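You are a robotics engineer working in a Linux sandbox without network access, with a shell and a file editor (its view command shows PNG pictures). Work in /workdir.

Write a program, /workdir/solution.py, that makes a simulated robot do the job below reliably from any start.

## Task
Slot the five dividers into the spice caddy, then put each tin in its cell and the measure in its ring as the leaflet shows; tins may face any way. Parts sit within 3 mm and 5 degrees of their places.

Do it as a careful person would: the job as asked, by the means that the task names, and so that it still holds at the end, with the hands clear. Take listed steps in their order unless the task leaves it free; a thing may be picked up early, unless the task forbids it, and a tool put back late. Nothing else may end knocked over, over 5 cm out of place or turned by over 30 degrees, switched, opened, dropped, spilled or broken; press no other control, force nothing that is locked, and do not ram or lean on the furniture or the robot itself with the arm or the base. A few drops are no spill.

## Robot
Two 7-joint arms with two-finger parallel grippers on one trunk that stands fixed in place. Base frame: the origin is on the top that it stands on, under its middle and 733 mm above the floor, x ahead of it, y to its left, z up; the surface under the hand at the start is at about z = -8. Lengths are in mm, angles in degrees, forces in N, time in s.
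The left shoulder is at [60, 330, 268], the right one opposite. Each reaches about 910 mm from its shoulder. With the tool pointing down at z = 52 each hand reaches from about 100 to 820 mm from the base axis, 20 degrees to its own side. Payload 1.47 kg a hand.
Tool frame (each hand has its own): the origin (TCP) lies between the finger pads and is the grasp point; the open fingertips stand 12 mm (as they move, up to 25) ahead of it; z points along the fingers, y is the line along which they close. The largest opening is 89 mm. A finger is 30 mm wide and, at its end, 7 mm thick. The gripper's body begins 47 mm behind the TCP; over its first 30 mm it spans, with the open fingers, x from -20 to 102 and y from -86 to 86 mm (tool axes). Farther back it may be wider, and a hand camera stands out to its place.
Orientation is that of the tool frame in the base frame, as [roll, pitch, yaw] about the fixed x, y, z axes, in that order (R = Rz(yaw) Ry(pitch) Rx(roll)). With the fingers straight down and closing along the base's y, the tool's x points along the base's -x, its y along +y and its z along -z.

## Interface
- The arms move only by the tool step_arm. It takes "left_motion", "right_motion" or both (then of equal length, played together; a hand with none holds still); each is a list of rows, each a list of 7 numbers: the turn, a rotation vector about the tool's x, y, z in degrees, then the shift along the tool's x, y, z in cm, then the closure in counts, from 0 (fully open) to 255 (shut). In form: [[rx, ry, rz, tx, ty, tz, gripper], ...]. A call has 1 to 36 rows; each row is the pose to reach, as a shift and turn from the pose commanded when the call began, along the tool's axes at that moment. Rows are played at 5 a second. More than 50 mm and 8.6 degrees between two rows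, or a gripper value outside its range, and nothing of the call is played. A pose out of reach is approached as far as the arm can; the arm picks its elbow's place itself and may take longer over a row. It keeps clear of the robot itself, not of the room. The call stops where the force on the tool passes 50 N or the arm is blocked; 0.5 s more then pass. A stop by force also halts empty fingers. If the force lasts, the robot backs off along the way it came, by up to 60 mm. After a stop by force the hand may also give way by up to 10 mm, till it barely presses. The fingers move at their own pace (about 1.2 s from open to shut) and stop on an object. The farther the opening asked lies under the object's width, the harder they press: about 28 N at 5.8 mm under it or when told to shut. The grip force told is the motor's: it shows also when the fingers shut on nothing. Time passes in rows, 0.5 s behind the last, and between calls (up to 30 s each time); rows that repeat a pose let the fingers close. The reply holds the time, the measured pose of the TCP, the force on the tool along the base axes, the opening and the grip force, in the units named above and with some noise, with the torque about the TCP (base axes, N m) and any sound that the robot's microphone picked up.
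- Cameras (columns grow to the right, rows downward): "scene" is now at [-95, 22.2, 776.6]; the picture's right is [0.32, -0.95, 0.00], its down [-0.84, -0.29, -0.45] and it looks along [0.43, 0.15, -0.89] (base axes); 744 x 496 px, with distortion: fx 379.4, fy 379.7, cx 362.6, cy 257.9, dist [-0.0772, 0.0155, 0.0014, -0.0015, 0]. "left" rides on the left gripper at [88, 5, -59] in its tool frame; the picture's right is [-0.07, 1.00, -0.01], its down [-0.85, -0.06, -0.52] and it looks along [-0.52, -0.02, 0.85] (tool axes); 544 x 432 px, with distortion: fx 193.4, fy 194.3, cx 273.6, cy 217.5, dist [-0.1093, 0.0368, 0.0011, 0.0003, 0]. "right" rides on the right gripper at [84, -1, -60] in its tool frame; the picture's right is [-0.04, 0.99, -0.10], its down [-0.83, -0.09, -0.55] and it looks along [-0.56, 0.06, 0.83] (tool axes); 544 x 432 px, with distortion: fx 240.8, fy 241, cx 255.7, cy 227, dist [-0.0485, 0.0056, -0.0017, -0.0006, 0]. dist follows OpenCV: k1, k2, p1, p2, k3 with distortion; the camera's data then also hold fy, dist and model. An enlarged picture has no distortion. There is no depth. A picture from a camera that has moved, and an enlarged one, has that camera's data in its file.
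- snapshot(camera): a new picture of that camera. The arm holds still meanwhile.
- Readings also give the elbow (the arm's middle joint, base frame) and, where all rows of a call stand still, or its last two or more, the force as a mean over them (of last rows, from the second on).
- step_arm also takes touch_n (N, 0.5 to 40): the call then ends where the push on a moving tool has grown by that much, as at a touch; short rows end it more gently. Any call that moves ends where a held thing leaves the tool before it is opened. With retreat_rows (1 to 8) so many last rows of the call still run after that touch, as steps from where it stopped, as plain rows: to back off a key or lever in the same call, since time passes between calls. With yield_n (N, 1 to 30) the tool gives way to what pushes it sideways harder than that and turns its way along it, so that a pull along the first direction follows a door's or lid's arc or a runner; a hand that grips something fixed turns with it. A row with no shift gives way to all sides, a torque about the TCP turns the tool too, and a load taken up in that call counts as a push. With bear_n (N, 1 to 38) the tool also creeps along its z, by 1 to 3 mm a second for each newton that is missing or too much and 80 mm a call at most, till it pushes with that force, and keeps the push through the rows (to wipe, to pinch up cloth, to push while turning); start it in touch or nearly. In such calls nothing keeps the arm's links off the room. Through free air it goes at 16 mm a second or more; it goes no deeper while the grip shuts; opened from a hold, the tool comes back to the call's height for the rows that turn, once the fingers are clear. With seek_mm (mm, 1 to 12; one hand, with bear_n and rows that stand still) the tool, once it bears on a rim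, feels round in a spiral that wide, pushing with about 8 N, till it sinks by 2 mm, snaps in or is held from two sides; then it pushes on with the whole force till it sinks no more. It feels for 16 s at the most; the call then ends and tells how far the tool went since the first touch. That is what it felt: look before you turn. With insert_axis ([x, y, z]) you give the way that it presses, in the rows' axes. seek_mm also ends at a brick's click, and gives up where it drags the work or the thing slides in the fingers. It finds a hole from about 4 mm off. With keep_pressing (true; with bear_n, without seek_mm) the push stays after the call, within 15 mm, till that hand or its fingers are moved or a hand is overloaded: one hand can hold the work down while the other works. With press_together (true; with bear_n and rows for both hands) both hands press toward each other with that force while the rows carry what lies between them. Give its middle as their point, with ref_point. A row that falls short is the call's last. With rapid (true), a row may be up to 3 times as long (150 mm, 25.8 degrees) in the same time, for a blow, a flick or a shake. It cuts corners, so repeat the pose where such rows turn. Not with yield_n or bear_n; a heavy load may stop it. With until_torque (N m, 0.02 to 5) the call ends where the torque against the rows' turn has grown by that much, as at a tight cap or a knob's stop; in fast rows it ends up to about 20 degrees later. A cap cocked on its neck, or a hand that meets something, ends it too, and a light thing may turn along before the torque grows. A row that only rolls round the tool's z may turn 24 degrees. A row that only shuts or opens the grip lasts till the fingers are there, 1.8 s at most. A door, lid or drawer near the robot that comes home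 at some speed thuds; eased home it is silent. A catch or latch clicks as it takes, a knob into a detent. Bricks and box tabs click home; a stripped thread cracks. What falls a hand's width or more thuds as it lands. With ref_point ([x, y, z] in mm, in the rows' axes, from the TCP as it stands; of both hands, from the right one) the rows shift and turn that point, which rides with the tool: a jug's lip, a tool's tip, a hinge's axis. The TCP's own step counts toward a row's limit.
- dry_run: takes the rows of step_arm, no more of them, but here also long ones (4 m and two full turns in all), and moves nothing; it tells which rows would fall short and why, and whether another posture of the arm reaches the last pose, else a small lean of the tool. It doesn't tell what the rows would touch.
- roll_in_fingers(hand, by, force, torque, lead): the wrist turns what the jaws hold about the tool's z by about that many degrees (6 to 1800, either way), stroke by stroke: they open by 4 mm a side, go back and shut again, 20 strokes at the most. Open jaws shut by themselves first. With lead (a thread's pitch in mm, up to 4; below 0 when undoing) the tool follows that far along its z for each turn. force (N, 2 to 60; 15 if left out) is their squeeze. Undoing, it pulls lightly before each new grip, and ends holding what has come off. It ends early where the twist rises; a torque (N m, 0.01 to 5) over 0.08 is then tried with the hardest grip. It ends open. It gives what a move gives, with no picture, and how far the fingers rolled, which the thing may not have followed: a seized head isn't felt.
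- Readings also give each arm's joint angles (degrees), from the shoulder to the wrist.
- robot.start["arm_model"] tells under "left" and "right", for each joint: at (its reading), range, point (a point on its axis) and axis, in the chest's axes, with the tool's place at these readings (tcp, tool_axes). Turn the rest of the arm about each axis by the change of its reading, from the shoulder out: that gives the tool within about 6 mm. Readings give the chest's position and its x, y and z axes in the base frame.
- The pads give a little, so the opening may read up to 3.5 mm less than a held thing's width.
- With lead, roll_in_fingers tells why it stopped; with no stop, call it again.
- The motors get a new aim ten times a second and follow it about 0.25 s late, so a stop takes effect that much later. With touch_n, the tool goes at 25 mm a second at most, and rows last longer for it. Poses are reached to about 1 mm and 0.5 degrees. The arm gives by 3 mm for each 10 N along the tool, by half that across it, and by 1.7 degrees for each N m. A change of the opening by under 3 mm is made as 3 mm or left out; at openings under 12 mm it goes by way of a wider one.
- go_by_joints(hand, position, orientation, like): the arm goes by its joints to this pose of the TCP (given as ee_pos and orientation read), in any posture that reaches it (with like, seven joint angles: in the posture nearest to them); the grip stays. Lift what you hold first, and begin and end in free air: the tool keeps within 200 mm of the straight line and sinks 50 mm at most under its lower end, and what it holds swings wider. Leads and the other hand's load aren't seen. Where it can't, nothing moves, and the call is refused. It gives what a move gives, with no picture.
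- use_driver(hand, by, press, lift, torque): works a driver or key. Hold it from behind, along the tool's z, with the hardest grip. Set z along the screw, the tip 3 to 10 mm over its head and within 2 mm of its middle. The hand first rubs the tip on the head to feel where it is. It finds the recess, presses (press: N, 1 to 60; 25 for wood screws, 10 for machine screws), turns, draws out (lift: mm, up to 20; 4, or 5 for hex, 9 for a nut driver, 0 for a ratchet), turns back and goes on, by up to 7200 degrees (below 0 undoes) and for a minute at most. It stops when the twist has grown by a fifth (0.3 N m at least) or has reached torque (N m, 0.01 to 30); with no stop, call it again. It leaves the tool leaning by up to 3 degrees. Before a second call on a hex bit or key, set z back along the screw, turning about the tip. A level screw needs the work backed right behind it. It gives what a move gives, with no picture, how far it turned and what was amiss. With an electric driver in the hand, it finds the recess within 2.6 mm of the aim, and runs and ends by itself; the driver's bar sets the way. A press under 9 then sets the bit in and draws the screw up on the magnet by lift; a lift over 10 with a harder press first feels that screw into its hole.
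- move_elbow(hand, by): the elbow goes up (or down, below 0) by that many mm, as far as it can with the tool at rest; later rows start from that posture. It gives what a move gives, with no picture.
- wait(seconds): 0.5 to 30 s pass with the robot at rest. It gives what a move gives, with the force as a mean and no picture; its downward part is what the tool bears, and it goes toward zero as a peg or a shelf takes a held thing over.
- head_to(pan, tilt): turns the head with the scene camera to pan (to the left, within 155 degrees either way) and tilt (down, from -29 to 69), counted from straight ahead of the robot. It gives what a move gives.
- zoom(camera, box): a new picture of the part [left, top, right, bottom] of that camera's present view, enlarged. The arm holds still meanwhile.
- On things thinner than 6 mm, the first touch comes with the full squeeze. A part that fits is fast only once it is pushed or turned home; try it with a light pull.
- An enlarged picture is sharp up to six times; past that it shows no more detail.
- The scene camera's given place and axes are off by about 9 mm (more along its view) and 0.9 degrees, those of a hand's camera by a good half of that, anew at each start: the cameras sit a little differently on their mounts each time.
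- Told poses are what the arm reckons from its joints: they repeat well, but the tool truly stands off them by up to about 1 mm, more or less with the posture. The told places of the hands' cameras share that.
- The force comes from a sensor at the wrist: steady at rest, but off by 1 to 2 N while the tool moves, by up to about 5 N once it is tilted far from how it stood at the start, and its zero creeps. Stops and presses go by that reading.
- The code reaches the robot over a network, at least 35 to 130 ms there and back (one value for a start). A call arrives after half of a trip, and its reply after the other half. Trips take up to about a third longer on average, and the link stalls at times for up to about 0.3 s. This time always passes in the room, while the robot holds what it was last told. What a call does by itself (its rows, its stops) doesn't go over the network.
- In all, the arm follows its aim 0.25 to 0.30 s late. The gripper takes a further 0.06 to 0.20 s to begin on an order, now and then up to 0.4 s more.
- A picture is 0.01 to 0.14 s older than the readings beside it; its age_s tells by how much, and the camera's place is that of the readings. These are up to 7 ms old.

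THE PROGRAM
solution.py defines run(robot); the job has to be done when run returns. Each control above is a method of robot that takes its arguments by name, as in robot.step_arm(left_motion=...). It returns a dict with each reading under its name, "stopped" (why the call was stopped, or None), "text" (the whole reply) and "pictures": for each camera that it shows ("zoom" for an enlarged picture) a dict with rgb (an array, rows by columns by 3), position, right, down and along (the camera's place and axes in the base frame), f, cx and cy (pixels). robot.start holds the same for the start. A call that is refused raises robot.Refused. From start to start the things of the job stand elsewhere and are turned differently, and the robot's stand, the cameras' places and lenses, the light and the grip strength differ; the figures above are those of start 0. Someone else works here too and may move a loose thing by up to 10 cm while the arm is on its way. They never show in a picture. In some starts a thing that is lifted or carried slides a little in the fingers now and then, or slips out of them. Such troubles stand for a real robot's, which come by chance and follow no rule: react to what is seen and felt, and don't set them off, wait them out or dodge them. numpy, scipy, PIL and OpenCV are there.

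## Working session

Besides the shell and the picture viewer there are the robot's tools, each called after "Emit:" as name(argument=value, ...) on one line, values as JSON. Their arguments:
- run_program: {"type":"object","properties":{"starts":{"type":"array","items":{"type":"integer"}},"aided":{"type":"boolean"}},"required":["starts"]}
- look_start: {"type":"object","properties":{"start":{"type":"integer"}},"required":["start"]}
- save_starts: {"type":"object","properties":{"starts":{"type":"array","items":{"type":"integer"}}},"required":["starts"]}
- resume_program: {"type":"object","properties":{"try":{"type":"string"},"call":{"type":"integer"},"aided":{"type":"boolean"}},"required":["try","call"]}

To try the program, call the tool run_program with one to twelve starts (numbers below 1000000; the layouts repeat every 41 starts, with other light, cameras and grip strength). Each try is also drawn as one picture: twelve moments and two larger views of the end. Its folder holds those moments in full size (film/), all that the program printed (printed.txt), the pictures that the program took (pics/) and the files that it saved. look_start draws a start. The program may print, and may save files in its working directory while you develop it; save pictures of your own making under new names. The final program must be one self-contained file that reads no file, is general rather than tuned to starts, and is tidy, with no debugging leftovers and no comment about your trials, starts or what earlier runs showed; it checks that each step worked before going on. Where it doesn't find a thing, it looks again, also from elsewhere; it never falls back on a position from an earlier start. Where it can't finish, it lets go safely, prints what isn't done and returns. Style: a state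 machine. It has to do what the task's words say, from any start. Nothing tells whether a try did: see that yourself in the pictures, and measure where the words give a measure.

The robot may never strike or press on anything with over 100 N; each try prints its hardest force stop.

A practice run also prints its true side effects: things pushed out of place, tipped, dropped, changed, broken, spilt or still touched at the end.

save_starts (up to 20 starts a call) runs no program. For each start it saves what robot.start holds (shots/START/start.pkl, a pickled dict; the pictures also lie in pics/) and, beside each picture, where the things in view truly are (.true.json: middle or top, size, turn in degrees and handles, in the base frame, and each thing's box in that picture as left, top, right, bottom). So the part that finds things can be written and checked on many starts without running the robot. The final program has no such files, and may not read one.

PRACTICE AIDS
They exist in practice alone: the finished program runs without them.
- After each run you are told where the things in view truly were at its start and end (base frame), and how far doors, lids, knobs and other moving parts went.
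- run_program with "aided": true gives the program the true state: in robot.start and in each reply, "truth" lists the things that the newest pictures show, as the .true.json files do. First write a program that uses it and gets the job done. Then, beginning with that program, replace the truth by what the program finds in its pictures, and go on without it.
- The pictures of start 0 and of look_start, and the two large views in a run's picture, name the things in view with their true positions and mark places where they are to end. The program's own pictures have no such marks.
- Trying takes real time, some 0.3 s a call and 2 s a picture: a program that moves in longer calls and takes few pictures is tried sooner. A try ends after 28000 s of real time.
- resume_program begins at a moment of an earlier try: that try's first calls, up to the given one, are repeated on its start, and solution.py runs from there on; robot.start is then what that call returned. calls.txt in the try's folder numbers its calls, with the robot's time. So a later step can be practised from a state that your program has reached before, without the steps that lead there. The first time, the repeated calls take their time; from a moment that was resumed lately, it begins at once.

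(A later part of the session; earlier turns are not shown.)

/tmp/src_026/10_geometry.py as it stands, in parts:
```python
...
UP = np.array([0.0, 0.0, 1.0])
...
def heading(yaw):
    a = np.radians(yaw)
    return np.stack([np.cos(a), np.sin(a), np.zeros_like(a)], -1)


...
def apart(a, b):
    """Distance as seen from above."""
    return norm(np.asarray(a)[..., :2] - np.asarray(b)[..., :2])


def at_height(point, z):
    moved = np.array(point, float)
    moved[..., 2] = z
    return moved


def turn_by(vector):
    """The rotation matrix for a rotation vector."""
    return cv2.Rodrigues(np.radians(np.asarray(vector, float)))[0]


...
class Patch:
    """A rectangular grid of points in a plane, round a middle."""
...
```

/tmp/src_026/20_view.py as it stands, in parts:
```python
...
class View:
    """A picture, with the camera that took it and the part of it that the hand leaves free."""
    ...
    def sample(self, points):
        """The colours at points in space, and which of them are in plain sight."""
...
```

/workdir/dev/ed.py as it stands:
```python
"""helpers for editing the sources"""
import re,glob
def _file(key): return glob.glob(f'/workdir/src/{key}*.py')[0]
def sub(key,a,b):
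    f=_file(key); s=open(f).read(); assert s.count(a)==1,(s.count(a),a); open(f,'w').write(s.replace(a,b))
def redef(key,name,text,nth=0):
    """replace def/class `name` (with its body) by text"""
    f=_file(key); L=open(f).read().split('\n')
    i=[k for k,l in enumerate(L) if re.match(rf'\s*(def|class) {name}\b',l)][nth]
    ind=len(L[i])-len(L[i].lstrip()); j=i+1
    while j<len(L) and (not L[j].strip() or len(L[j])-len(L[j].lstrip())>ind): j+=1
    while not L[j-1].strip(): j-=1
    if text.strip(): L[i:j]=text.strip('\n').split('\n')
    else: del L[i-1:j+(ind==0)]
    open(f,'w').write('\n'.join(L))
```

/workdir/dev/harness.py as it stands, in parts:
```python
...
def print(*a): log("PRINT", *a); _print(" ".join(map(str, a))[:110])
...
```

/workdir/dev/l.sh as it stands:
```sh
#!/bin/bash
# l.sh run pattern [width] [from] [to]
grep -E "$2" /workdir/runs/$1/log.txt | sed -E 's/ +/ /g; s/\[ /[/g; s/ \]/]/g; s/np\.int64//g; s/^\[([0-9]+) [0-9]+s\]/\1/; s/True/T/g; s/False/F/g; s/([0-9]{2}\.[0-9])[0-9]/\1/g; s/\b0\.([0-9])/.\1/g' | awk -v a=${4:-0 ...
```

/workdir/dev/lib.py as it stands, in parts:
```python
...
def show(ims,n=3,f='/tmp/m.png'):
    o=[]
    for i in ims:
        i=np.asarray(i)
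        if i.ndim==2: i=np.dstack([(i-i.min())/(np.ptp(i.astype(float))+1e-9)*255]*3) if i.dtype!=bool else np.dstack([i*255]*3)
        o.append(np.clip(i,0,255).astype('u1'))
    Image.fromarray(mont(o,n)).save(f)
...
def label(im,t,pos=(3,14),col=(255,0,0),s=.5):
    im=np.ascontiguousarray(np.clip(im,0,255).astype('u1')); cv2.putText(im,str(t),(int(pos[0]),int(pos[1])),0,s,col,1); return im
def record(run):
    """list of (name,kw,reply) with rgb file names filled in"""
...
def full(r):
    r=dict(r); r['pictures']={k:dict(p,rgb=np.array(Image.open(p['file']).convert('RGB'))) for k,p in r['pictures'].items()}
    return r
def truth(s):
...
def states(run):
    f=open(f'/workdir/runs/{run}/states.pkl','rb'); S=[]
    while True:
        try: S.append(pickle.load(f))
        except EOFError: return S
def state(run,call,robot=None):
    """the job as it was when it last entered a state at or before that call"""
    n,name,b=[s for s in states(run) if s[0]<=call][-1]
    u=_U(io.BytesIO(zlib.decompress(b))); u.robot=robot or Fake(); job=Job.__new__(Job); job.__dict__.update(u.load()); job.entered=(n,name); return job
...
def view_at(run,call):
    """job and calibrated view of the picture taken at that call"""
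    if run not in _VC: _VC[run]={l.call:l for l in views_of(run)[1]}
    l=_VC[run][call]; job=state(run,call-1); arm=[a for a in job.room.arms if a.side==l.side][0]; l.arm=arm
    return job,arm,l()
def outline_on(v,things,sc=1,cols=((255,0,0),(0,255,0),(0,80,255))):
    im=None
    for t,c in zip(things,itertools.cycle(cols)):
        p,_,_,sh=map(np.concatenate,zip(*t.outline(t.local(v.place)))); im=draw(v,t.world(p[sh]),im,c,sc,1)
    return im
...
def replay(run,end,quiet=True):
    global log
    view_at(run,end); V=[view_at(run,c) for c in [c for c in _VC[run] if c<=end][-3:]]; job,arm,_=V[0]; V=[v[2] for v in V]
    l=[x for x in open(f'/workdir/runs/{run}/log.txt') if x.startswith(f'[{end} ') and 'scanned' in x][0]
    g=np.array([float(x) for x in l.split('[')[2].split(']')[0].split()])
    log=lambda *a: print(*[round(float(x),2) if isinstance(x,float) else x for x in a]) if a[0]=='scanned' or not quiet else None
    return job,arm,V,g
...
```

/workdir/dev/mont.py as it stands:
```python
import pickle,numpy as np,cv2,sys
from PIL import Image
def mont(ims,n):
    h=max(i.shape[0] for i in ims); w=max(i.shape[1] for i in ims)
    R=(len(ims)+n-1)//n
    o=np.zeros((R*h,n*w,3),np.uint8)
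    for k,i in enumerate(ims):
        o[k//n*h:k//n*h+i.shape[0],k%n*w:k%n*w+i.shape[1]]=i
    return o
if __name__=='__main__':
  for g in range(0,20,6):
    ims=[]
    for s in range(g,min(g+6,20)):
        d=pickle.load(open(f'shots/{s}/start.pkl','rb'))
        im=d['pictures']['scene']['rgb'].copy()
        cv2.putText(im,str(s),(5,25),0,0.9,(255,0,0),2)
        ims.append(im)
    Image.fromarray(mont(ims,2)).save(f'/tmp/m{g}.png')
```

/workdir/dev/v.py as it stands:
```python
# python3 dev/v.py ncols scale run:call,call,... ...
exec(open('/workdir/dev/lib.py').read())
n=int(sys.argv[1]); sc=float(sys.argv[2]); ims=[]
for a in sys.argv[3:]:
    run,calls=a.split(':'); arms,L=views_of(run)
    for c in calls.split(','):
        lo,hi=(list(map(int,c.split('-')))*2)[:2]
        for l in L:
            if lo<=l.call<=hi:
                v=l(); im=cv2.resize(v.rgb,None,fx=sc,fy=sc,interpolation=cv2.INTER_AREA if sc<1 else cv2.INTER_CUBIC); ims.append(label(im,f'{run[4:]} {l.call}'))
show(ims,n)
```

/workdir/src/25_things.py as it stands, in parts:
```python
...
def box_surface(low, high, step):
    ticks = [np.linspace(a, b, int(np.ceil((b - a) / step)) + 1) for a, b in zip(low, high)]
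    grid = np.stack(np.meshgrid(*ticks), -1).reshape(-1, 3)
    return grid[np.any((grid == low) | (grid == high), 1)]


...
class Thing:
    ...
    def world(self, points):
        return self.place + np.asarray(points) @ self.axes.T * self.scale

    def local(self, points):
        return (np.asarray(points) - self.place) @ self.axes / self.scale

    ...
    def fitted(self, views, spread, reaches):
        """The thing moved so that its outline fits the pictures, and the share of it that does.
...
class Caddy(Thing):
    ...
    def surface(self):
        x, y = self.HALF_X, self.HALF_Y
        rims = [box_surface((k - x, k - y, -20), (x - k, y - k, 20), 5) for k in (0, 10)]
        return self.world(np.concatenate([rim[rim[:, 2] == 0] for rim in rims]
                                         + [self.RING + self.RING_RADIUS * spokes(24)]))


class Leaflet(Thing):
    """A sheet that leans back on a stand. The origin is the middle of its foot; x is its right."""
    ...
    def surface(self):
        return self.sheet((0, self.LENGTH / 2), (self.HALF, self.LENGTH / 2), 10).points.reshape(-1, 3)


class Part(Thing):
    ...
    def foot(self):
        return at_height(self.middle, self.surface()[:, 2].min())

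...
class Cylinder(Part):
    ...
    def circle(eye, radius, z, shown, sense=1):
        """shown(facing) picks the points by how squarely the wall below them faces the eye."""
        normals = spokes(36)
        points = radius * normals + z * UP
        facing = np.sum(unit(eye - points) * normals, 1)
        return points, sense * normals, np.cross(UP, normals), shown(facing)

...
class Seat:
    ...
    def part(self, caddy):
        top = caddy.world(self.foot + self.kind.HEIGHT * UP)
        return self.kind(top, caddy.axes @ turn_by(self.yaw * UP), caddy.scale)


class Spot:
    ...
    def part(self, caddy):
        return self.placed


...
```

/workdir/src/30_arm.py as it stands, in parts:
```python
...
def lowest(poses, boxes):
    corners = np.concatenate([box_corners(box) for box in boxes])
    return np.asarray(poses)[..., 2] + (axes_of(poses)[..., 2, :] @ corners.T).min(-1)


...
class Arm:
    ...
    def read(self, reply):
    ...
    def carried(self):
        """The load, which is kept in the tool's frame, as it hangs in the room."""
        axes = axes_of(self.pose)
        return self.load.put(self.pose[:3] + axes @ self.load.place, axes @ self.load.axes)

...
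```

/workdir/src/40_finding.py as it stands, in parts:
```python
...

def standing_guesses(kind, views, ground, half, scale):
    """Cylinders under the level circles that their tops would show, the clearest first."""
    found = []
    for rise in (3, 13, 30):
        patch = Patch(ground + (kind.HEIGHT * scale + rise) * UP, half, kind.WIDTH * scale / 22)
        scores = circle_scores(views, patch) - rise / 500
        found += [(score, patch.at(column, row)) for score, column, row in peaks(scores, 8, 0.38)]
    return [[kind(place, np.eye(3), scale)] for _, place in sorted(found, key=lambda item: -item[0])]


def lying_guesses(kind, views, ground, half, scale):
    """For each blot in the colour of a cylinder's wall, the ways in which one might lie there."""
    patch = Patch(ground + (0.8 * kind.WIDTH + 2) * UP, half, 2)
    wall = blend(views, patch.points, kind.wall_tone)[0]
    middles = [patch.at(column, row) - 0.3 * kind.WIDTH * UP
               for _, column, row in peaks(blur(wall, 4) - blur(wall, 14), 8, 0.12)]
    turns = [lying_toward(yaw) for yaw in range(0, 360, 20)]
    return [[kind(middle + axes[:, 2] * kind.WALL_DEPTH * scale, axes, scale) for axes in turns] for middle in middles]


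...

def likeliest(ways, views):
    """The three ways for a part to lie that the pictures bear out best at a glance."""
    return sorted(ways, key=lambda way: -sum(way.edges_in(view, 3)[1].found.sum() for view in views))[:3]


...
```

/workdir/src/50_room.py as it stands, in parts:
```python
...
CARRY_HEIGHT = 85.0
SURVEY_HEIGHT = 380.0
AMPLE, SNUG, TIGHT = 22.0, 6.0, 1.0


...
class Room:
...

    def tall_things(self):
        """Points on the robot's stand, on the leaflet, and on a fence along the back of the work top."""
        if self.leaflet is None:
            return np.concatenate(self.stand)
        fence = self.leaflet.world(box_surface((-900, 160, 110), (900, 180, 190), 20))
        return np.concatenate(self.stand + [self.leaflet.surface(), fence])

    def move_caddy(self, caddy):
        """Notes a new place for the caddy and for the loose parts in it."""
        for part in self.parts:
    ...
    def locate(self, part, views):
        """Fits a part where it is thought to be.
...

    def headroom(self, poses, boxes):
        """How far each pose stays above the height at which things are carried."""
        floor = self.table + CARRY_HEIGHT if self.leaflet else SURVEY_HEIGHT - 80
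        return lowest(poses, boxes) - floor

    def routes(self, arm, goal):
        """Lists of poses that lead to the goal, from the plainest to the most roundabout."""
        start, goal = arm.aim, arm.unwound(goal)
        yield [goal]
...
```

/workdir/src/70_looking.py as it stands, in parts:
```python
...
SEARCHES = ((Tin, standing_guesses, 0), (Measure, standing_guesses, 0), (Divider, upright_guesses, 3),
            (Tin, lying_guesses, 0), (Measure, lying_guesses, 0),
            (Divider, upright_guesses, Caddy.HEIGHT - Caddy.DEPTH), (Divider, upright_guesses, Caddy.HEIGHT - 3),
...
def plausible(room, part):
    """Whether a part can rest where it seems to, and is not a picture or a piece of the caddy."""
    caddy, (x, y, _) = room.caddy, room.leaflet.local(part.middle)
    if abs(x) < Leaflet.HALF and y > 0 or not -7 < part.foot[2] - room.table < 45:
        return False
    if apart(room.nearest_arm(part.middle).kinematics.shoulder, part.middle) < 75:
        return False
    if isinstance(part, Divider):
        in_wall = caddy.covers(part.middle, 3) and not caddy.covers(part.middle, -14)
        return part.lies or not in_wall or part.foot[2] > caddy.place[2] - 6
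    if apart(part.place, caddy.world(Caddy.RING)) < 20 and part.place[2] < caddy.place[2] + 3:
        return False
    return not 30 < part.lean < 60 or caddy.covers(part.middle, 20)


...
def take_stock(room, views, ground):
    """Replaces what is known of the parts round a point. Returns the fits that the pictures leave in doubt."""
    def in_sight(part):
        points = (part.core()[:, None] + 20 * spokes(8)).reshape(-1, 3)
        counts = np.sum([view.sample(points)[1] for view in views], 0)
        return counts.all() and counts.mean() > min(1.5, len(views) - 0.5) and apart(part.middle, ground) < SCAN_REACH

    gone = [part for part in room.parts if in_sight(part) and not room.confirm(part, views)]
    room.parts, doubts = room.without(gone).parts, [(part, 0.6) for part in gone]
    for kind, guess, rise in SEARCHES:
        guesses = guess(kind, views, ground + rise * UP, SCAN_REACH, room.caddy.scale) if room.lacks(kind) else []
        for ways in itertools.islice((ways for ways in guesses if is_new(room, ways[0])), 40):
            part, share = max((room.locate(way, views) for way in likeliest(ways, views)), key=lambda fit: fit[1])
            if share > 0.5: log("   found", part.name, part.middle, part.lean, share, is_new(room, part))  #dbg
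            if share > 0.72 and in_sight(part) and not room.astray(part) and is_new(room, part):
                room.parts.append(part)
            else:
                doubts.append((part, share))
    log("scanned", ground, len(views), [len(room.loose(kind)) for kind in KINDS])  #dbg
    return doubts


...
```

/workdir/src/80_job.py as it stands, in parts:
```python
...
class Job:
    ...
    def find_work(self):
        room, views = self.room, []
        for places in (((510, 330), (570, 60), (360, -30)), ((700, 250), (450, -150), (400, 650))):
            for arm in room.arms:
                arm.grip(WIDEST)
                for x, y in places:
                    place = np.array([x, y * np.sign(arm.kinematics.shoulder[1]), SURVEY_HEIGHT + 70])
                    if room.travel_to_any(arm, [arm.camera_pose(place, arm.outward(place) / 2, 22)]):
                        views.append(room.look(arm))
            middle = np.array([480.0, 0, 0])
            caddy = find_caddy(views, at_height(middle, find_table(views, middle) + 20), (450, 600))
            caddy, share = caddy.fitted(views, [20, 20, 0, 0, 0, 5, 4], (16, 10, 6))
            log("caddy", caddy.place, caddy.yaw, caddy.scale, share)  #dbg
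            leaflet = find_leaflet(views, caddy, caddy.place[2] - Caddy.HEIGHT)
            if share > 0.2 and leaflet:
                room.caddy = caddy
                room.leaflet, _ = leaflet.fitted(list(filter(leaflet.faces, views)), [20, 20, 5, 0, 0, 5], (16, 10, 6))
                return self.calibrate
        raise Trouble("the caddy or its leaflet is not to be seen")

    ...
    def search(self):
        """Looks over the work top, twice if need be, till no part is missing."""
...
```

Emit:
resume_program(try="033_start58", call=717)

```text
start 58: the program ran to its end; ended at 2021 s after 629 calls; force stops 1, the hardest at 112 N; side effects: none; picture: runs/034_start58/film.png
truly, at the start (base frame, mm): bamboo spice caddy middle [545.0, -24.0, -162.0], turned 95.0 degrees; long caddy divider middle [644.0, -464.0, -163.0], turned 4.0 degrees; long caddy divider middle [637.0, -416.0, -163.0], turned 9.0 degrees; short caddy divider middle [638.0, -372.0, -163.0], turned 9.0 degrees; short caddy divider middle [653.0, -329.0, -163.0], turned 0.0 degrees; short caddy divider middle [631.0, -292.0, -163.0], turned 4.0 degrees; caraway tin middle [503.0, 388.0, -150.0], turned 157.0 degrees; cayenne tin middle [428.0, 391.0, -150.0], turned 76.0 degrees; cinnamon tin middle [629.0, 307.0, -150.0], turned -77.0 degrees; fennel tin middle [796.0, 238.0, -154.0], turned -135.0 degrees; garlic tin middle [669.0, 393.0, -150.0], turned -146.0 degrees; juniper tin middle [437.0, 284.0, -150.0], turned 35.0 degrees; nigella tin middle [583.0, 237.0, -150.0], turned -19.0 degrees; oregano tin middle [491.0, 304.0, -150.0], turned 176.0 degrees; paprika tin middle [525.0, 232.0, -150.0], turned -13.0 degrees; poppy tin middle [457.0,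 232.0, -150.0], turned -27.0 degrees
truly, at the end (base frame, mm): bamboo spice caddy middle [546.0, -23.0, -162.0], turned 95.0 degrees; long caddy divider middle [576.0, -40.0, -157.0], turned 95.0 degrees; long caddy divider middle [519.0, -44.0, -157.0], turned 95.0 degrees; short caddy divider middle [552.0, -99.0, -157.0], turned 5.0 degrees; short caddy divider middle [542.0, 15.0, -157.0], turned 5.0 degrees; short caddy divider middle [547.0, -42.0, -157.0], turned 5.0 degrees; caraway tin middle [498.0, -133.0, -144.0], turned 98.0 degrees; cayenne tin middle [492.0, -76.0, -144.0], turned 13.0 degrees; cinnamon tin middle [488.0, -18.0, -144.0], turned -125.0 degrees; fennel tin middle [483.0, 39.0, -144.0], turned 177.0 degrees; garlic tin middle [555.0, -128.0, -144.0], turned -179.0 degrees; juniper tin middle [549.0, -71.0, -144.0], turned 114.0 degrees; nigella tin middle [614.0, -70.0, -139.0], turned -29.0 degrees; oregano tin middle [541.0, 44.0, -144.0], turned 143.0 degrees; paprika tin middle [613.0, -124.0, -144.0], turned -31.0 degrees; poppy tin middle [741.0, -264.0, -150.0], turned -7.0 degrees
Giving up: a tin is not where it was.
Not done: tin 3 of row 2, tin 2 of row 3
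```

```bash
cd /workdir && dev/l.sh 034_start58 "PLAN|TROUBLE|CHECK|PRINT|stopped|lid |SOUND|close|scanned|second" 170 765 1400 | head -90
```

```text
766 CHECK tin 4 of row 3 [-.67 -.29 .09] .0 1.0 [-.29 .02 0.]
770 CHECK measure [.19 -.2 .03] .0 .98 [-.29 .02 0.]
770 PLAN tin spot right 13.3 F [544.8 -13.0 -110.2 52.5 0. -0.] [739.5 -263.7 -115.2 7.5 0. -0.]
774 close [-.28 -.19 -.17] .0 .94
792 PLAN tin tin 3 of row 2 right 3.67 T [607.7 -65.9 -110.3 52.5 0. -0.] [545.0 -12.7 -110.2 49.6 0. -0.]
796 close [-3.45 -4.67 -.17] .0 .81
799 stopped right stopped in row 5 (right hand): the force on the tool changed by as much as was asked; the commanded pose now lies on the row's line, as far along as t [
799 TROUBLE the fingers met something on their way round the tin
814 scanned [605.5 -69.9 -179.7] 3 [0, 0, 2, 0]
817 lid [608.7 -65.6 -144.4] [57.6 55.9 58.6] .89
817 PLAN tin tin 3 of row 2 right 6.59 T [608.1 -65.8 -110.3 52.5 0. -0.] [545.2 -12.7 -109.9 49.6 0. -0.]
821 close [-.15 -.59 -.2] .0 .81
826 stopped right stopped in row 3 (right hand): the held thing left the tool; the commanded pose is now the measured one [608.2 -66.1 -31.8 52.4 -.2 -0.] [-.5 -.1 .3]
826 TROUBLE the right arm did not get where it was sent
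841 scanned [608.2 -66.1 -179.8] 3 [0, 0, 1, 0]
853 scanned [508.2 296.1 -179.8] 3 [0, 0, 1, 0]
863 scanned [607.1 -376.6 -179.8] 3 [0, 0, 1, 0]
869 second look tin [618.9 -97.6 -122.1] .0 .45 F
875 second look tin [425.9 -9.75 -154.0] 80.2 .19 T
881 second look tin [625.4 -74.9 -146.0] 97.6 .33 T
890 scanned [837.6 -362.9 -179.8] 3 [0, 0, 2, 0]
893 lid [624.5 -67.8 -150.4] [53.7 49.0 50.2] .64
899 lid [624.5 -67.8 -150.4] [47.3 43.6 46.3] .65
905 lid [624.5 -67.8 -150.4] [54.9 50.8 52.8] .62
911 lid [624.5 -67.8 -150.4] [51.2 47.7 51.1] .6
911 TROUBLE a tin is not where it was
927 scanned [541.1 -100.4 -179.6] 3 [0, 0, 1, 0]
937 scanned [508.2 295.6 -179.6] 3 [0, 0, 1, 0]
947 scanned [607.1 -377.1 -179.6] 3 [0, 0, 1, 0]
953 second look tin [600.3 -74.2 -151.8] 97.7 .42 T
962 scanned [837.5 -363.4 -179.6] 3 [0, 0, 1, 0]
968 second look tin [514.8 -93.1 -124.] 29.0 .35 F
974 second look tin [555.2 -523.7 -148.1] 94.6 .23 T
980 second look tin [815.6 -721.7 -150.1] 80.2 .15 T
989 scanned [636.8 -29.0 -179.6] 3 [0, 0, 1, 0]
998 scanned [429.0 -403.2 -179.6] 3 [0, 0, 1, 0]
999 swing stopped stopped (right hand): the force on the tool passed its limit at 112 N (the readings are from after the stop); the commanded pose is now the measured one
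999 TROUBLE the right arm was stopped on its way
1016 scanned [198.3 -690.7 -179.7] 3 [0, 0, 1, 0]
1026 scanned [508.1 296.7 -179.7] 3 [0, 0, 1, 0]
1036 scanned [607.0 -376.0 -179.7] 3 [0, 0, 1, 0]
1042 second look tin [599.9 -44.1 -125.0] .0 .39 T
1051 scanned [837.5 -362.3 -179.7] 3 [0, 0, 1, 0]
1057 second look tin [828.3 -739.8 -151.6] 91.1 .19 T
1063 second look tin [589.5 -57.8 -125.6] .0 .49 T
1069 second look tin [558.6 -524.6 -158.9] 98.7 .3 T
1079 scanned [636.7 -28.0 -179.7] 3 [0, 0, 1, 0]
1087 second look tin [940.8 165.3 -148.3] 103.1 .13 T
1096 second look tin [622.1 -76.6 -143.8] .0 .55 T
1105 second look tin [421.8 60.7 -154.5] 8.28 .26 T
1115 scanned [428.9 -402.2 -179.7] 3 [0, 0, 1, 0]
1124 scanned [642.2 -684.2 -179.7] 3 [0, 0, 1, 0]
1134 scanned [732.8 349.9 -179.7] 3 [0, 0, 1, 0]
1143 scanned [330.0 270.5 -179.7] 3 [0, 0, 1, 0]
1152 scanned [453.1 601.9 -179.7] 3 [0, 0, 1, 0]
1162 scanned [198.3 -690.7 -179.7] 3 [0, 0, 1, 0]
1172 scanned [508.1 296.7 -179.7] 3 [0, 0, 1, 0]
1182 scanned [607.0 -376.0 -179.7] 3 [0, 0, 1, 0]
1188 second look tin [619.0 -79.9 -136.2] 13.8 .63 T
1194 second look tin [603.5 -79.4 -135.4] .0 .5 T
1200 second look tin [605.2 -62.7 -149.4] 78.4 .46 T
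1209 scanned [837.5 -362.3 -179.7] 3 [0, 0, 1, 0]
1215 second look tin [575.3 -145.6 -122.8] .0 .35 F
1215 second look tin [1145.8 -304.2 -147.6] 82.5 .0 T
1215 second look tin [1179.1 -346.7 -163.5] 90.7 .0 T
1224 scanned [636.7 -28.0 -179.7] 3 [0, 0, 1, 0]
1233 scanned [428.9 -402.2 -179.7] 3 [0, 0, 1, 0]
1242 scanned [642.2 -684.2 -179.7] 3 [0, 0, 1, 0]
1252 scanned [732.8 349.9 -179.7] 3 [0, 0, 1, 0]
1261 scanned [330.0 270.5 -179.7] 3 [0, 0, 1, 0]
1268 second look tin [618.1 -68.5 -139.5] .0 .41 T
1279 scanned [453.1 601.9 -179.7] 3 [0, 0, 1, 0]
1279 TROUBLE no part can be brought to the place of tin 3 of row 2
1293 scanned [501.5 595.3 -179.5] 3 [0, 0, 1, 0]
1302 scanned [508.6 295.6 -179.5] 3 [0, 0, 1, 0]
1312 scanned [607.4 -377.1 -179.5] 3 [0, 0, 1, 0]
1321 scanned [837.9 -363.4 -179.5] 3 [0, 0, 2, 0]
1324 lid [627.0 -69.2 -148.6] [54.5 49.7 50.8] .67
1330 lid [627.0 -69.2 -148.6] [49.3 45.1 47.9] .66
1336 lid [627.0 -69.2 -148.6] [55.8 51.6 53.7] .61
1342 lid [627.0 -69.2 -148.6] [49.2 45.6 49.0] .64
1342 TROUBLE a tin is not where it was
1342 PRINT Giving up: a tin is not where it was.
1346 PRINT Not done: tin 3 of row 2, tin 2 of row 3
```

```bash
cd /workdir && dev/l.sh 034_start58 "." 330 990 1003; python3 dev/v.py 4 0.75 034_start58:796,800,821,827,836-841,893,899,998,1000; cat > /tmp/a.py <<'E'
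exec(open('/workdir/dev/lib.py').read())
R=record('034_start58'); n=717
for name,kw,r in R[1:]:
    if isinstance(r,dict):
        n+=1
        if 994<=n<=1002: print(n,name,{k:np.round(v,1) if k!='hand' and k!='camera' else v for k,v in kw.items() if 'motion' not in k},r.get('right_ee_pos'),r.get('right_joint angles'),r.get('right_wrist_force'),r.get('right_elbow'),r.get('left_ee_pos'))
        if n==999: print(r['text'])
E
python3 /tmp/a.py
```

```text
990 POSTURE [-7.4 -1. -11.3 136.9 4.5 40.2 -40.9] [-18.5 -.87 0. 136.8 4.7 40.1 -40.8]
998 found tin [239.0 -780.3 -150.0] 101.0 .63 T
998 scanned [429.0 -403.2 -179.6] 3 [0, 0, 1, 0]
999 swing stopped stopped (right hand): the force on the tool passed its limit at 112 N (the readings are from after the stop); the commanded pose is now the measured one [198.3 -690.7 14.2 -32.6 10.3 -5.8] [164.9 -747.3 -47.3 -75.3 25. 0.]
999 TROUBLE the right arm was stopped on its way
999 recover 
1001 route 18 [[198.0, -691.0, 110.0, -33.0, 10.0, -6.0], [493.0, -79.0, 95.0, 31.0, 20.0, .0]]
994 wait {'seconds': np.float64(0.5)} [359.3, -363.0, 128.7] [-9.8, -25.8, 0.8, 159.5, 7.3, 45.5, -82.9] [-0.5, -0.5, 0.4] [-18.9, -315.9, 555.0] [329.7, 598.3, 379.9]
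995 zoom {'camera': 'right', 'box': array([129.,   0., 544., 329.])} None None None None None
996 go_by_joints {'hand': 'right', 'position': array([ 294.4, -532.4,  103.1]), 'orientation': array([180. , -25. ,  28.9]), 'like': array([ -53.3,  -19.6,   -0. ,  161.7,   39.3,   41.4, -113. ])} [294.6, -532.7, 102.8] [-51.0, -19.6, -2.4, 161.7, 38.0, 41.0, -112.0] [-0.2, -0.6, 0.5] [27.0, -293.0, 562.0] [329.9, 598.1, 379.9]
997 wait {'seconds': np.float64(0.5)} [294.4, -531.9, 102.7] [-50.9, -19.7, -2.6, 161.8, 38.2, 41.0, -112.1] [-0.5, -0.9, 0.3] [27.0, -293.0, 562.0] [329.7, 598.3, 379.9]
998 zoom {'camera': 'right', 'box': array([ 64.,   0., 479., 329.])} None None None None None
999 go_by_joints {'hand': 'right', 'position': array([ 164.9, -747.3,  -47.3]), 'orientation': array([180. , -25. , -75.4]), 'like': array([-76.2,  31.6,   0. , 151.5,  -0.8, -28.1,  -0.1])} [198.3, -690.7, 14.2] [-64.6, 8.7, -1.9, 155.5, 15.9, 4.2, -49.1] [-1.7, -0.5, 3.2] [100.0, -418.1, 549.9] [329.9, 598.1, 379.9]
t: 1427.9
left_ee_pos: [329.9, 598.1, 379.9]
left_orientation: [-180.0, -9.8, 44.9]
left_wrist_force: [0.8, 0.4, -0.4]
left_moment: [-0.03, 0.11, -0.02]
left_grip_width: 88.4
left_finger_force: 0.0
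left_joint angles: [-45.0, -26.3, 0.1, 119.9, 0.1, 76.7, 0.0]
left_elbow: [0.8, 270.9, 554.1]
right_ee_pos: [198.3, -690.7, 14.2]
right_orientation: [174.2, -10.3, -32.6]
right_wrist_force: [-1.7, -0.5, 3.2]
right_moment: [0.25, -0.18, 0.05]
right_grip_width: 88.7
right_finger_force: 0.5
right_joint angles: [-64.6, 8.7, -1.9, 155.5, 15.9, 4.2, -49.1]
right_elbow: [100.0, -418.1, 549.9]
chest position: [-0.0, 0.1, 268.2]
chest axes: [[1.0, 0.0, 0.0], [0.0, 1.0, -0.0001], [0.0, 0.0001, 1.0]]
head pan, tilt: [0.9, 54.9]
stops so far: 1, the hardest at 112 N
stopped (right hand): the force on the tool passed its limit at 112 N (the readings are from after the stop); the commanded pose is now the measured one
1000 snapshot {'camera': 'right'} None None None None None
1001 step_arm {} [198.5, -690.6, 14.0] [-64.8, 8.8, -1.7, 155.5, 16.1, 4.2, -49.4] [-1.3, -0.1, 3.1] [100.0, -418.1, 549.9] [329.7, 598.4, 379.9]
1002 go_by_joints {'hand': 'right', 'position': array([ 198.3, -690.7,  109.9]), 'orientation': array([174.2, -10.3, -32.6]), 'like': array([-69.3, -10.9,  -0. , 154.5,   3.5,  24.7, -39.2])} [198.9, -690.8, 109.9] [-69.4, -10.8, 0.1, 154.4, 3.7, 24.7, -39.3] [-0.8, -0.9, 0.5] [59.0, -326.9, 566.0] [329.7, 598.3, 379.9]
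```

View /tmp/m.png

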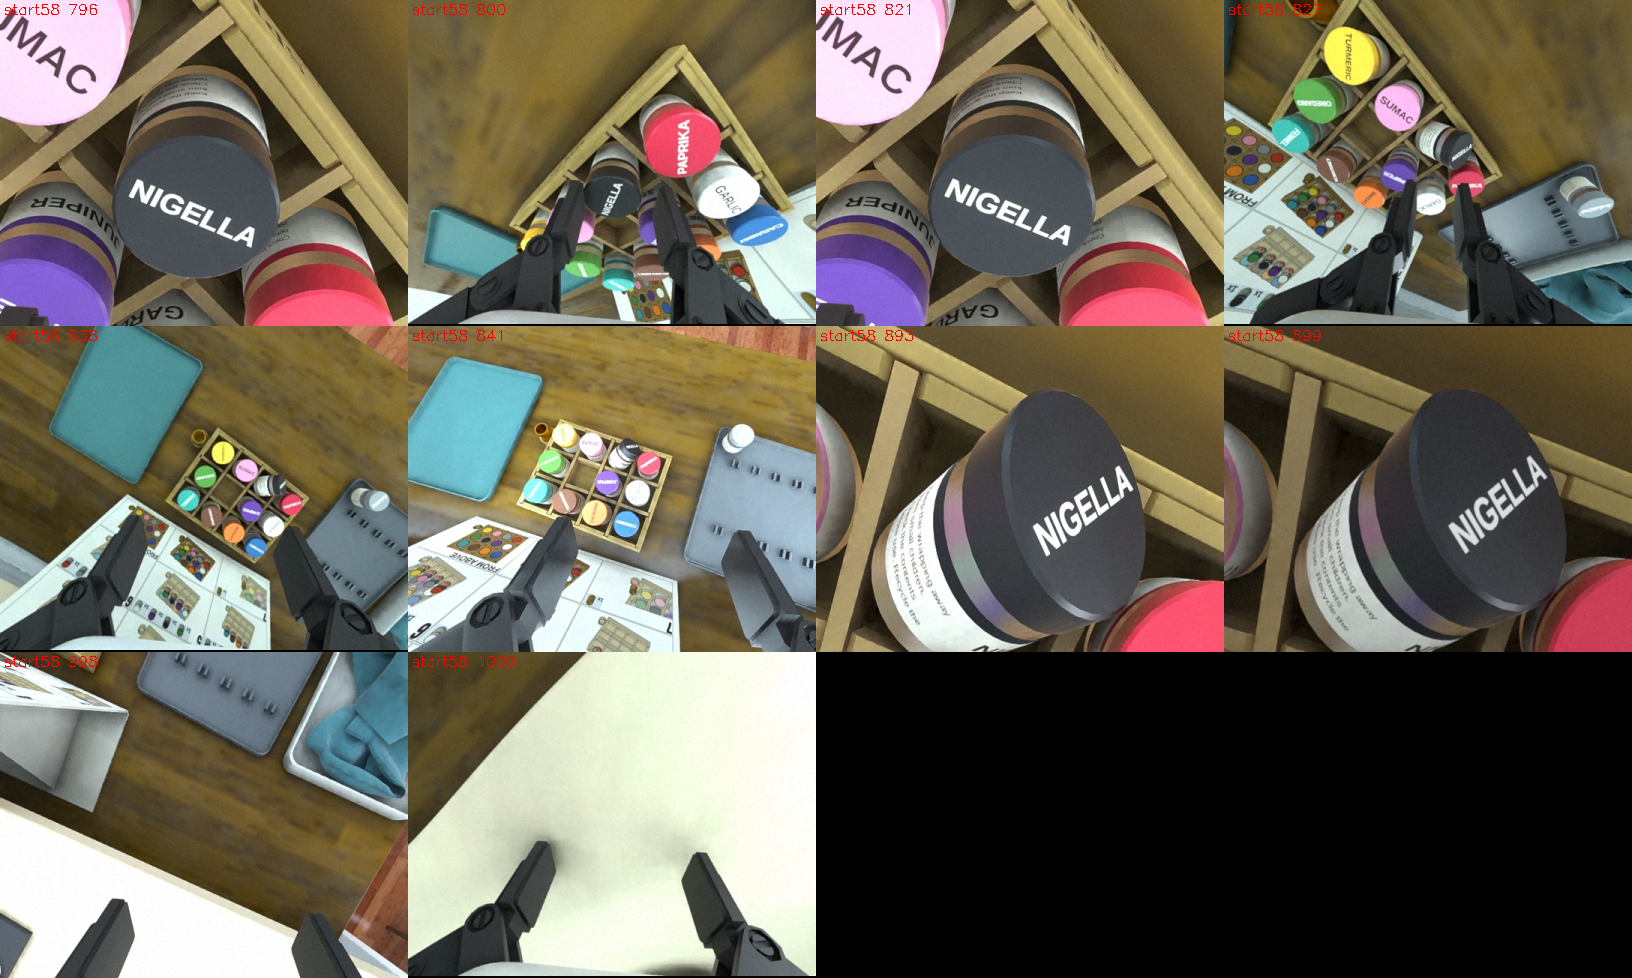

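```bash
cd /workdir && cat > /tmp/a.py <<'E'
exec(open('/workdir/dev/lib.py').read())
log=lambda *a:None
import collections
names=collections.Counter()
for s in range(41):
    for t in truth(s):
        if not re.search('tin$|divider|caddy',t['name']): names[t['name']]+=1
print(names)
done={}; ims=[]
for run in sorted(os.path.basename(r) for r in glob.glob('/workdir/runs/0[123]*')):
    s=int(run.split('start')[1])
    if os.path.exists(f'/workdir/runs/{run}/first.txt') or not os.path.exists(f'/workdir/runs/{run}/states.pkl'): continue
    try:
        n=[x[0] for x in states(run) if x[1]=='choose']
        if n: done[s%41]=(run,state(run,n[0]))
    except Exception as e: pass
pickle.dump({k:v[0] for k,v in done.items()},open('/tmp/done.pkl','wb'))
for s,(run,job) in sorted(done.items()):
    room=job.room; L=room.leaflet; R=record(run); st=full(R[0][2]); V=[View(st['pictures']['scene'])] if 'scene' in st['pictures'] else []
    P=np.array([L.local(p.middle) for p in room.parts])
    print(s,run,round(room.table),'yaw',round(L.yaw),L.place[:2].round(),'parts x',P[:,0].min().round(),P[:,0].max().round(),'ymax',P[P[:,1].argmax()][:2].round())
    z=room.table+172
    patch=Patch(at_height(L.place,z),(900,450),5,L.axes[:,0],-L.axes[:,1])
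    c,seen=V[0].sample(patch.points); im=(c*seen[...,None]).astype('u1').copy()
    cv2.line(im,(0,90-32),(360,90-32),(255,0,0),1)
    for p in P: cv2.circle(im,(int(180+p[0]/5),int(90-p[1]/5)),2,(0,255,0),-1)
    ims.append(label(im,s))
show(ims,5)
E
python3 /tmp/a.py
```

```text
Counter()
0 019_start0 -7 yaw -86 [515. 188.] parts x -433.0 432.0 ymax [310. -37.]
1 019_start1 -2 yaw -105 [544. 224.] parts x -425.0 446.0 ymax [419. -44.]
2 017_start2 -180 yaw 87 [335. -44.] parts x -440.0 419.0 ymax [335. -46.]
4 020_start4 -178 yaw 85 [389. -20.] parts x -430.0 429.0 ymax [322. -30.]
5 033_start87 -3 yaw -102 [540. 105.] parts x -430.0 410.0 ymax [331. -35.]
6 033_start88 -4 yaw -103 [554. 157.] parts x -429.0 423.0 ymax [418. -54.]
7 017_start7 -181 yaw 89 [346.  14.] parts x -429.0 413.0 ymax [406. -24.]
8 021_start8 -178 yaw 83 [399.  44.] parts x -435.0 441.0 ymax [314. -66.]
10 021_start10 -180 yaw 81 [376.  -4.] parts x -426.0 398.0 ymax [398. -48.]
11 033_start52 -6 yaw -80 [513. 150.] parts x -429.0 429.0 ymax [283. -47.]
12 020_start12 -178 yaw 101 [395. -88.] parts x -402.0 444.0 ymax [233. -68.]
13 021_start13 -7 yaw -88 [492. 101.] parts x -501.0 420.0 ymax [412. -44.]
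14 033_start55 -176 yaw 86 [ 362. -175.] parts x -423.0 433.0 ymax [317. -32.]
15 023_start15 -176 yaw 78 [396.  20.] parts x -403.0 431.0 ymax [350. -41.]
17 033_start58 -180 yaw 98 [422. -44.] parts x -448.0 429.0 ymax [322. -63.]
18 033_start59 -180 yaw 92 [333. -57.] parts x -458.0 447.0 ymax [234. -47.]
19 026_start19 -183 yaw 78 [409.  35.] parts x -395.0 436.0 ymax [228. -26.]
20 023_start20 -178 yaw 86 [384. -14.] parts x -442.0 434.0 ymax [213. -44.]
21 026_start21 -183 yaw 87 [385.  17.] parts x -437.0 432.0 ymax [406. -17.]
22 023_start22 -9 yaw -88 [501. 224.] parts x -444.0 433.0 ymax [398. -40.]
23 026_start23 -183 yaw 100 [ 405. -104.] parts x -424.0 450.0 ymax [422. -56.]
24 026_start24 -176 yaw 95 [ 389. -130.] parts x -419.0 442.0 ymax [310. -34.]
25 026_start25 -177 yaw 84 [ 346. -109.] parts x -405.0 455.0 ymax [417. -56.]
26 026_start26 -6 yaw -102 [527.  -8.] parts x -429.0 428.0 ymax [251. -33.]
28 021_start28 -175 yaw 81 [405.  43.] parts x -437.0 456.0 ymax [329. -38.]
29 019_start29 -180 yaw 95 [367.  74.] parts x -335.0 527.0 ymax [404. -29.]
32 025_start32 -3 yaw -100 [509. 308.] parts x -415.0 445.0 ymax [412. -47.]
37 023_start37 -186 yaw 100 [ 438. -146.] parts x -456.0 424.0 ymax [402. -25.]
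38 023_start38 -183 yaw 93 [362. -28.] parts x -436.0 417.0 ymax [234. -32.]
40 023_start40 -182 yaw 99 [ 400. -181.] parts x -425.0 440.0 ymax [418. -43.]
```

View /tmp/m.png

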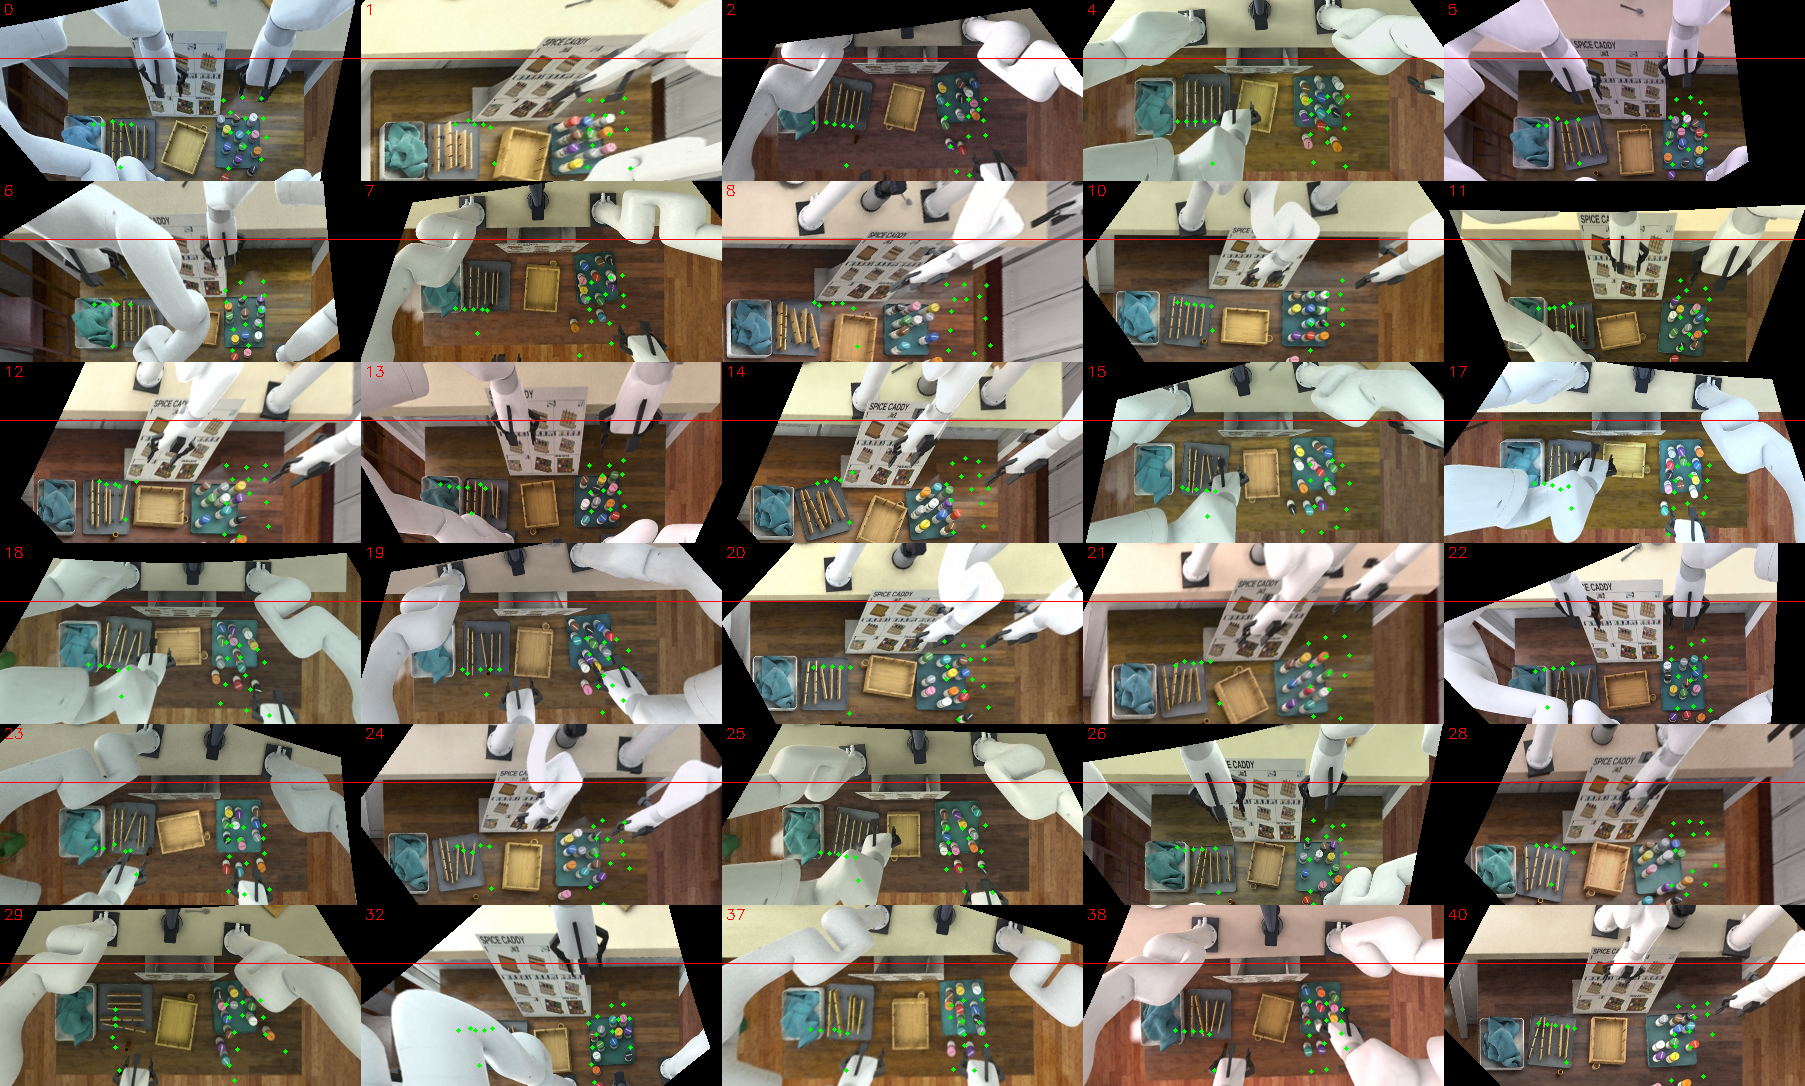

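```bash
cd /workdir && cat > /tmp/e.py <<'E'
exec(open('/workdir/dev/ed.py').read())
redef('50','tall_things','''
    def tall_things(self):
        """Points on the robot's stand, on the leaflet, and on and over the shelf that runs behind it."""
        if self.leaflet is None:
            return np.concatenate(self.stand)
        edge = box_surface((-900, SHELF_EDGE, 110), (900, SHELF_EDGE + 20, 190), 20)
        top = Patch(np.array([0, SHELF_EDGE + 220, 230]), (1000, 200), 25, heading(0), heading(90) + UP / 5).points
        return np.concatenate(self.stand + [self.leaflet.surface(), self.leaflet.world(np.vstack([edge, *top]))])
''')
redef('50','headroom','''
    def headroom(self, poses, boxes):
        """How far each pose stays above the height at which things are carried. That is greater beside the work."""
        if self.leaflet is None:
            return lowest(poses, boxes) - (SURVEY_HEIGHT - 80)
        beside = np.clip(np.abs(self.leaflet.local(np.asarray(poses)[..., :3])[..., 0]) - WORK_HALF, 0, 100)
        return lowest(poses, boxes) - (self.table + CARRY_HEIGHT + beside)
''')
sub('50','SURVEY_HEIGHT = 380.0\n','SURVEY_HEIGHT = 380.0\nWORK_HALF, SHELF_EDGE = 520.0, 160.0\n')
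sub('70','''    if abs(x) < Leaflet.HALF and y > 0 or not -7 < part.foot[2] - room.table < 45:
        return False
''','''    if abs(x) > WORK_HALF + 130 or y > (0 if abs(x) < Leaflet.HALF else SHELF_EDGE):
        return False
    if not -7 < part.foot[2] - room.table < 45:
        return False
''')
s=open(_file('40')).read()
i=s.index('def standing_guesses'); j=s.index('def likeliest')
b=s[i:j].replace('half, scale):','half, caddy):'); b=re.sub(r'\bscale\b','caddy.scale',b)
open(_file('40'),'w').write(s[:i]+b+s[j:])
sub('40','def lying_guesses(','''def leaning_guesses(kind, views, ground, half, caddy):
    """For each cell in sight, the ways in which a cylinder might lean on its walls."""
    def leaning(cell, yaw):
        axes = turn_by(30 * heading(yaw + 90))
        return kind(cell + 6 * heading(yaw) + 5 * UP + axes[:, 2] * kind.HEIGHT * caddy.scale / 2, axes, caddy.scale)

    cells = caddy.world(caddy.CELLS)
    cells = cells[(apart(cells, ground) < half) & np.any([view.sample(cells)[1] for view in views], 0)]
    return [[leaning(cell, yaw) for yaw in range(0, 360, 20)] for cell in cells]


def lying_guesses(''')
sub('70','SCAN_REACH, room.caddy.scale)','SCAN_REACH, room.caddy)')
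sub('70','''            (Tin, lying_guesses, 0), (Measure''','''            (Tin, leaning_guesses, 0), (Tin, lying_guesses, 0), (Measure''')
E
python3 /tmp/e.py; sed -n '/^class Patch/,$p' src/10_geometry.py; cat > /tmp/a.py <<'E'
exec(open('/workdir/dev/lib.py').read())
run='034_start58'; ims=[]
for c in (796,821):
    job,arm,v=view_at(run,c); p=copy.copy(job.transfer.part); p.hidden_below=job.room.caddy.place[2]+6
    for re_ in ((6,3,1.6),(3,1.6),(2,1.6)):
        q,s=p.fitted([v],[5,5,.3],re_); print(c,re_,p.local(q.place),s)
    q,s=job.room.locate(p,[v]); print(p.local(q.place),s); ims.append(outline_on(v,[p,q]))
for end in (841,927,989):
    job,arm,V,g=replay(run,end,False); t=time.time(); d=take_stock(job.room,V,g); print(time.time()-t,[(p.middle,round(p.lean)) for p in job.room.parts])
show(ims,2)
E
python3 /tmp/a.py
```

```text
class Patch:
    """A rectangular grid of points in a plane, round a middle."""

    def __init__(self, middle, half, step, u=(1.0, 0, 0), v=(0, 1.0, 0)):
        self.middle, self.step = np.array(middle, float), step
        self.u, self.v = np.array(u), np.array(v)
        self.half = np.round(np.broadcast_to(half, 2) / step).astype(int)
        self.points = self.at(*np.meshgrid(*(np.arange(2 * n + 1) for n in self.half)))

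    def at(self, column, row):
        a = (np.asarray(column) - self.half[0])[..., None] * self.step
        b = (np.asarray(row) - self.half[1])[..., None] * self.step
        return self.middle + a * self.u + b * self.v


def peaks(score, radius, least):
    """Local maxima as (score, column, row), the best first."""
    rows, columns = np.nonzero((score >= ndimage.maximum_filter(score, int(2 * radius + 1))) & (score > least))
    return sorted(zip(score[rows, columns], columns, rows), reverse=True)


def slide(image, columns, rows):
    """The image as read at an offset from each pixel."""
    matrix = np.float32([[1, 0, -columns], [0, 1, -rows]])
    return cv2.warpAffine(image, matrix, image.shape[1::-1], flags=cv2.INTER_LINEAR)


def blur(image, sigma):
    return cv2.GaussianBlur(image, (0, 0), sigma)


796 (6, 3, 1.6) [ 0.05 -0.3  -0.12] 0.78125
796 (3, 1.6) [ 0.04 -0.36 -0.17] 0.78125
796 (2, 1.6) [ 0.04 -0.36 -0.17] 0.78125
[-3.45 -4.67 -0.17] 0.8125
821 (6, 3, 1.6) [-0.15 -0.59 -0.2 ] 0.8125
821 (3, 1.6) [-0.15 -0.62 -0.22] 0.84375
821 (2, 1.6) [-0.15 -0.62 -0.22] 0.84375
[-0.15 -0.59 -0.2 ] 0.8125
   found tin [ 619.45  -79.85 -145.89] 15.05 0.69 False
scanned [ 608.2   -66.1  -179.89] 3 [0, 0, 1, 0]
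8.190448522567749 [(array([ 741.51, -263.46, -148.64]), 0)]
   found tin [ 628.83  -77.53 -143.84] 18.81 0.65 True
scanned [ 541.1 -100.4 -179.6] 3 [0, 0, 1, 0]
8.906586647033691 [(array([ 741.61, -263.7 , -148.79]), 0)]
   found tin [ 623.65  -76.04 -142.07] 0.0 0.7 True
scanned [ 636.83  -29.08 -179.6 ] 3 [0, 0, 1, 0]
8.064881324768066 [(array([ 741.47, -263.32, -148.72]), 0)]
```

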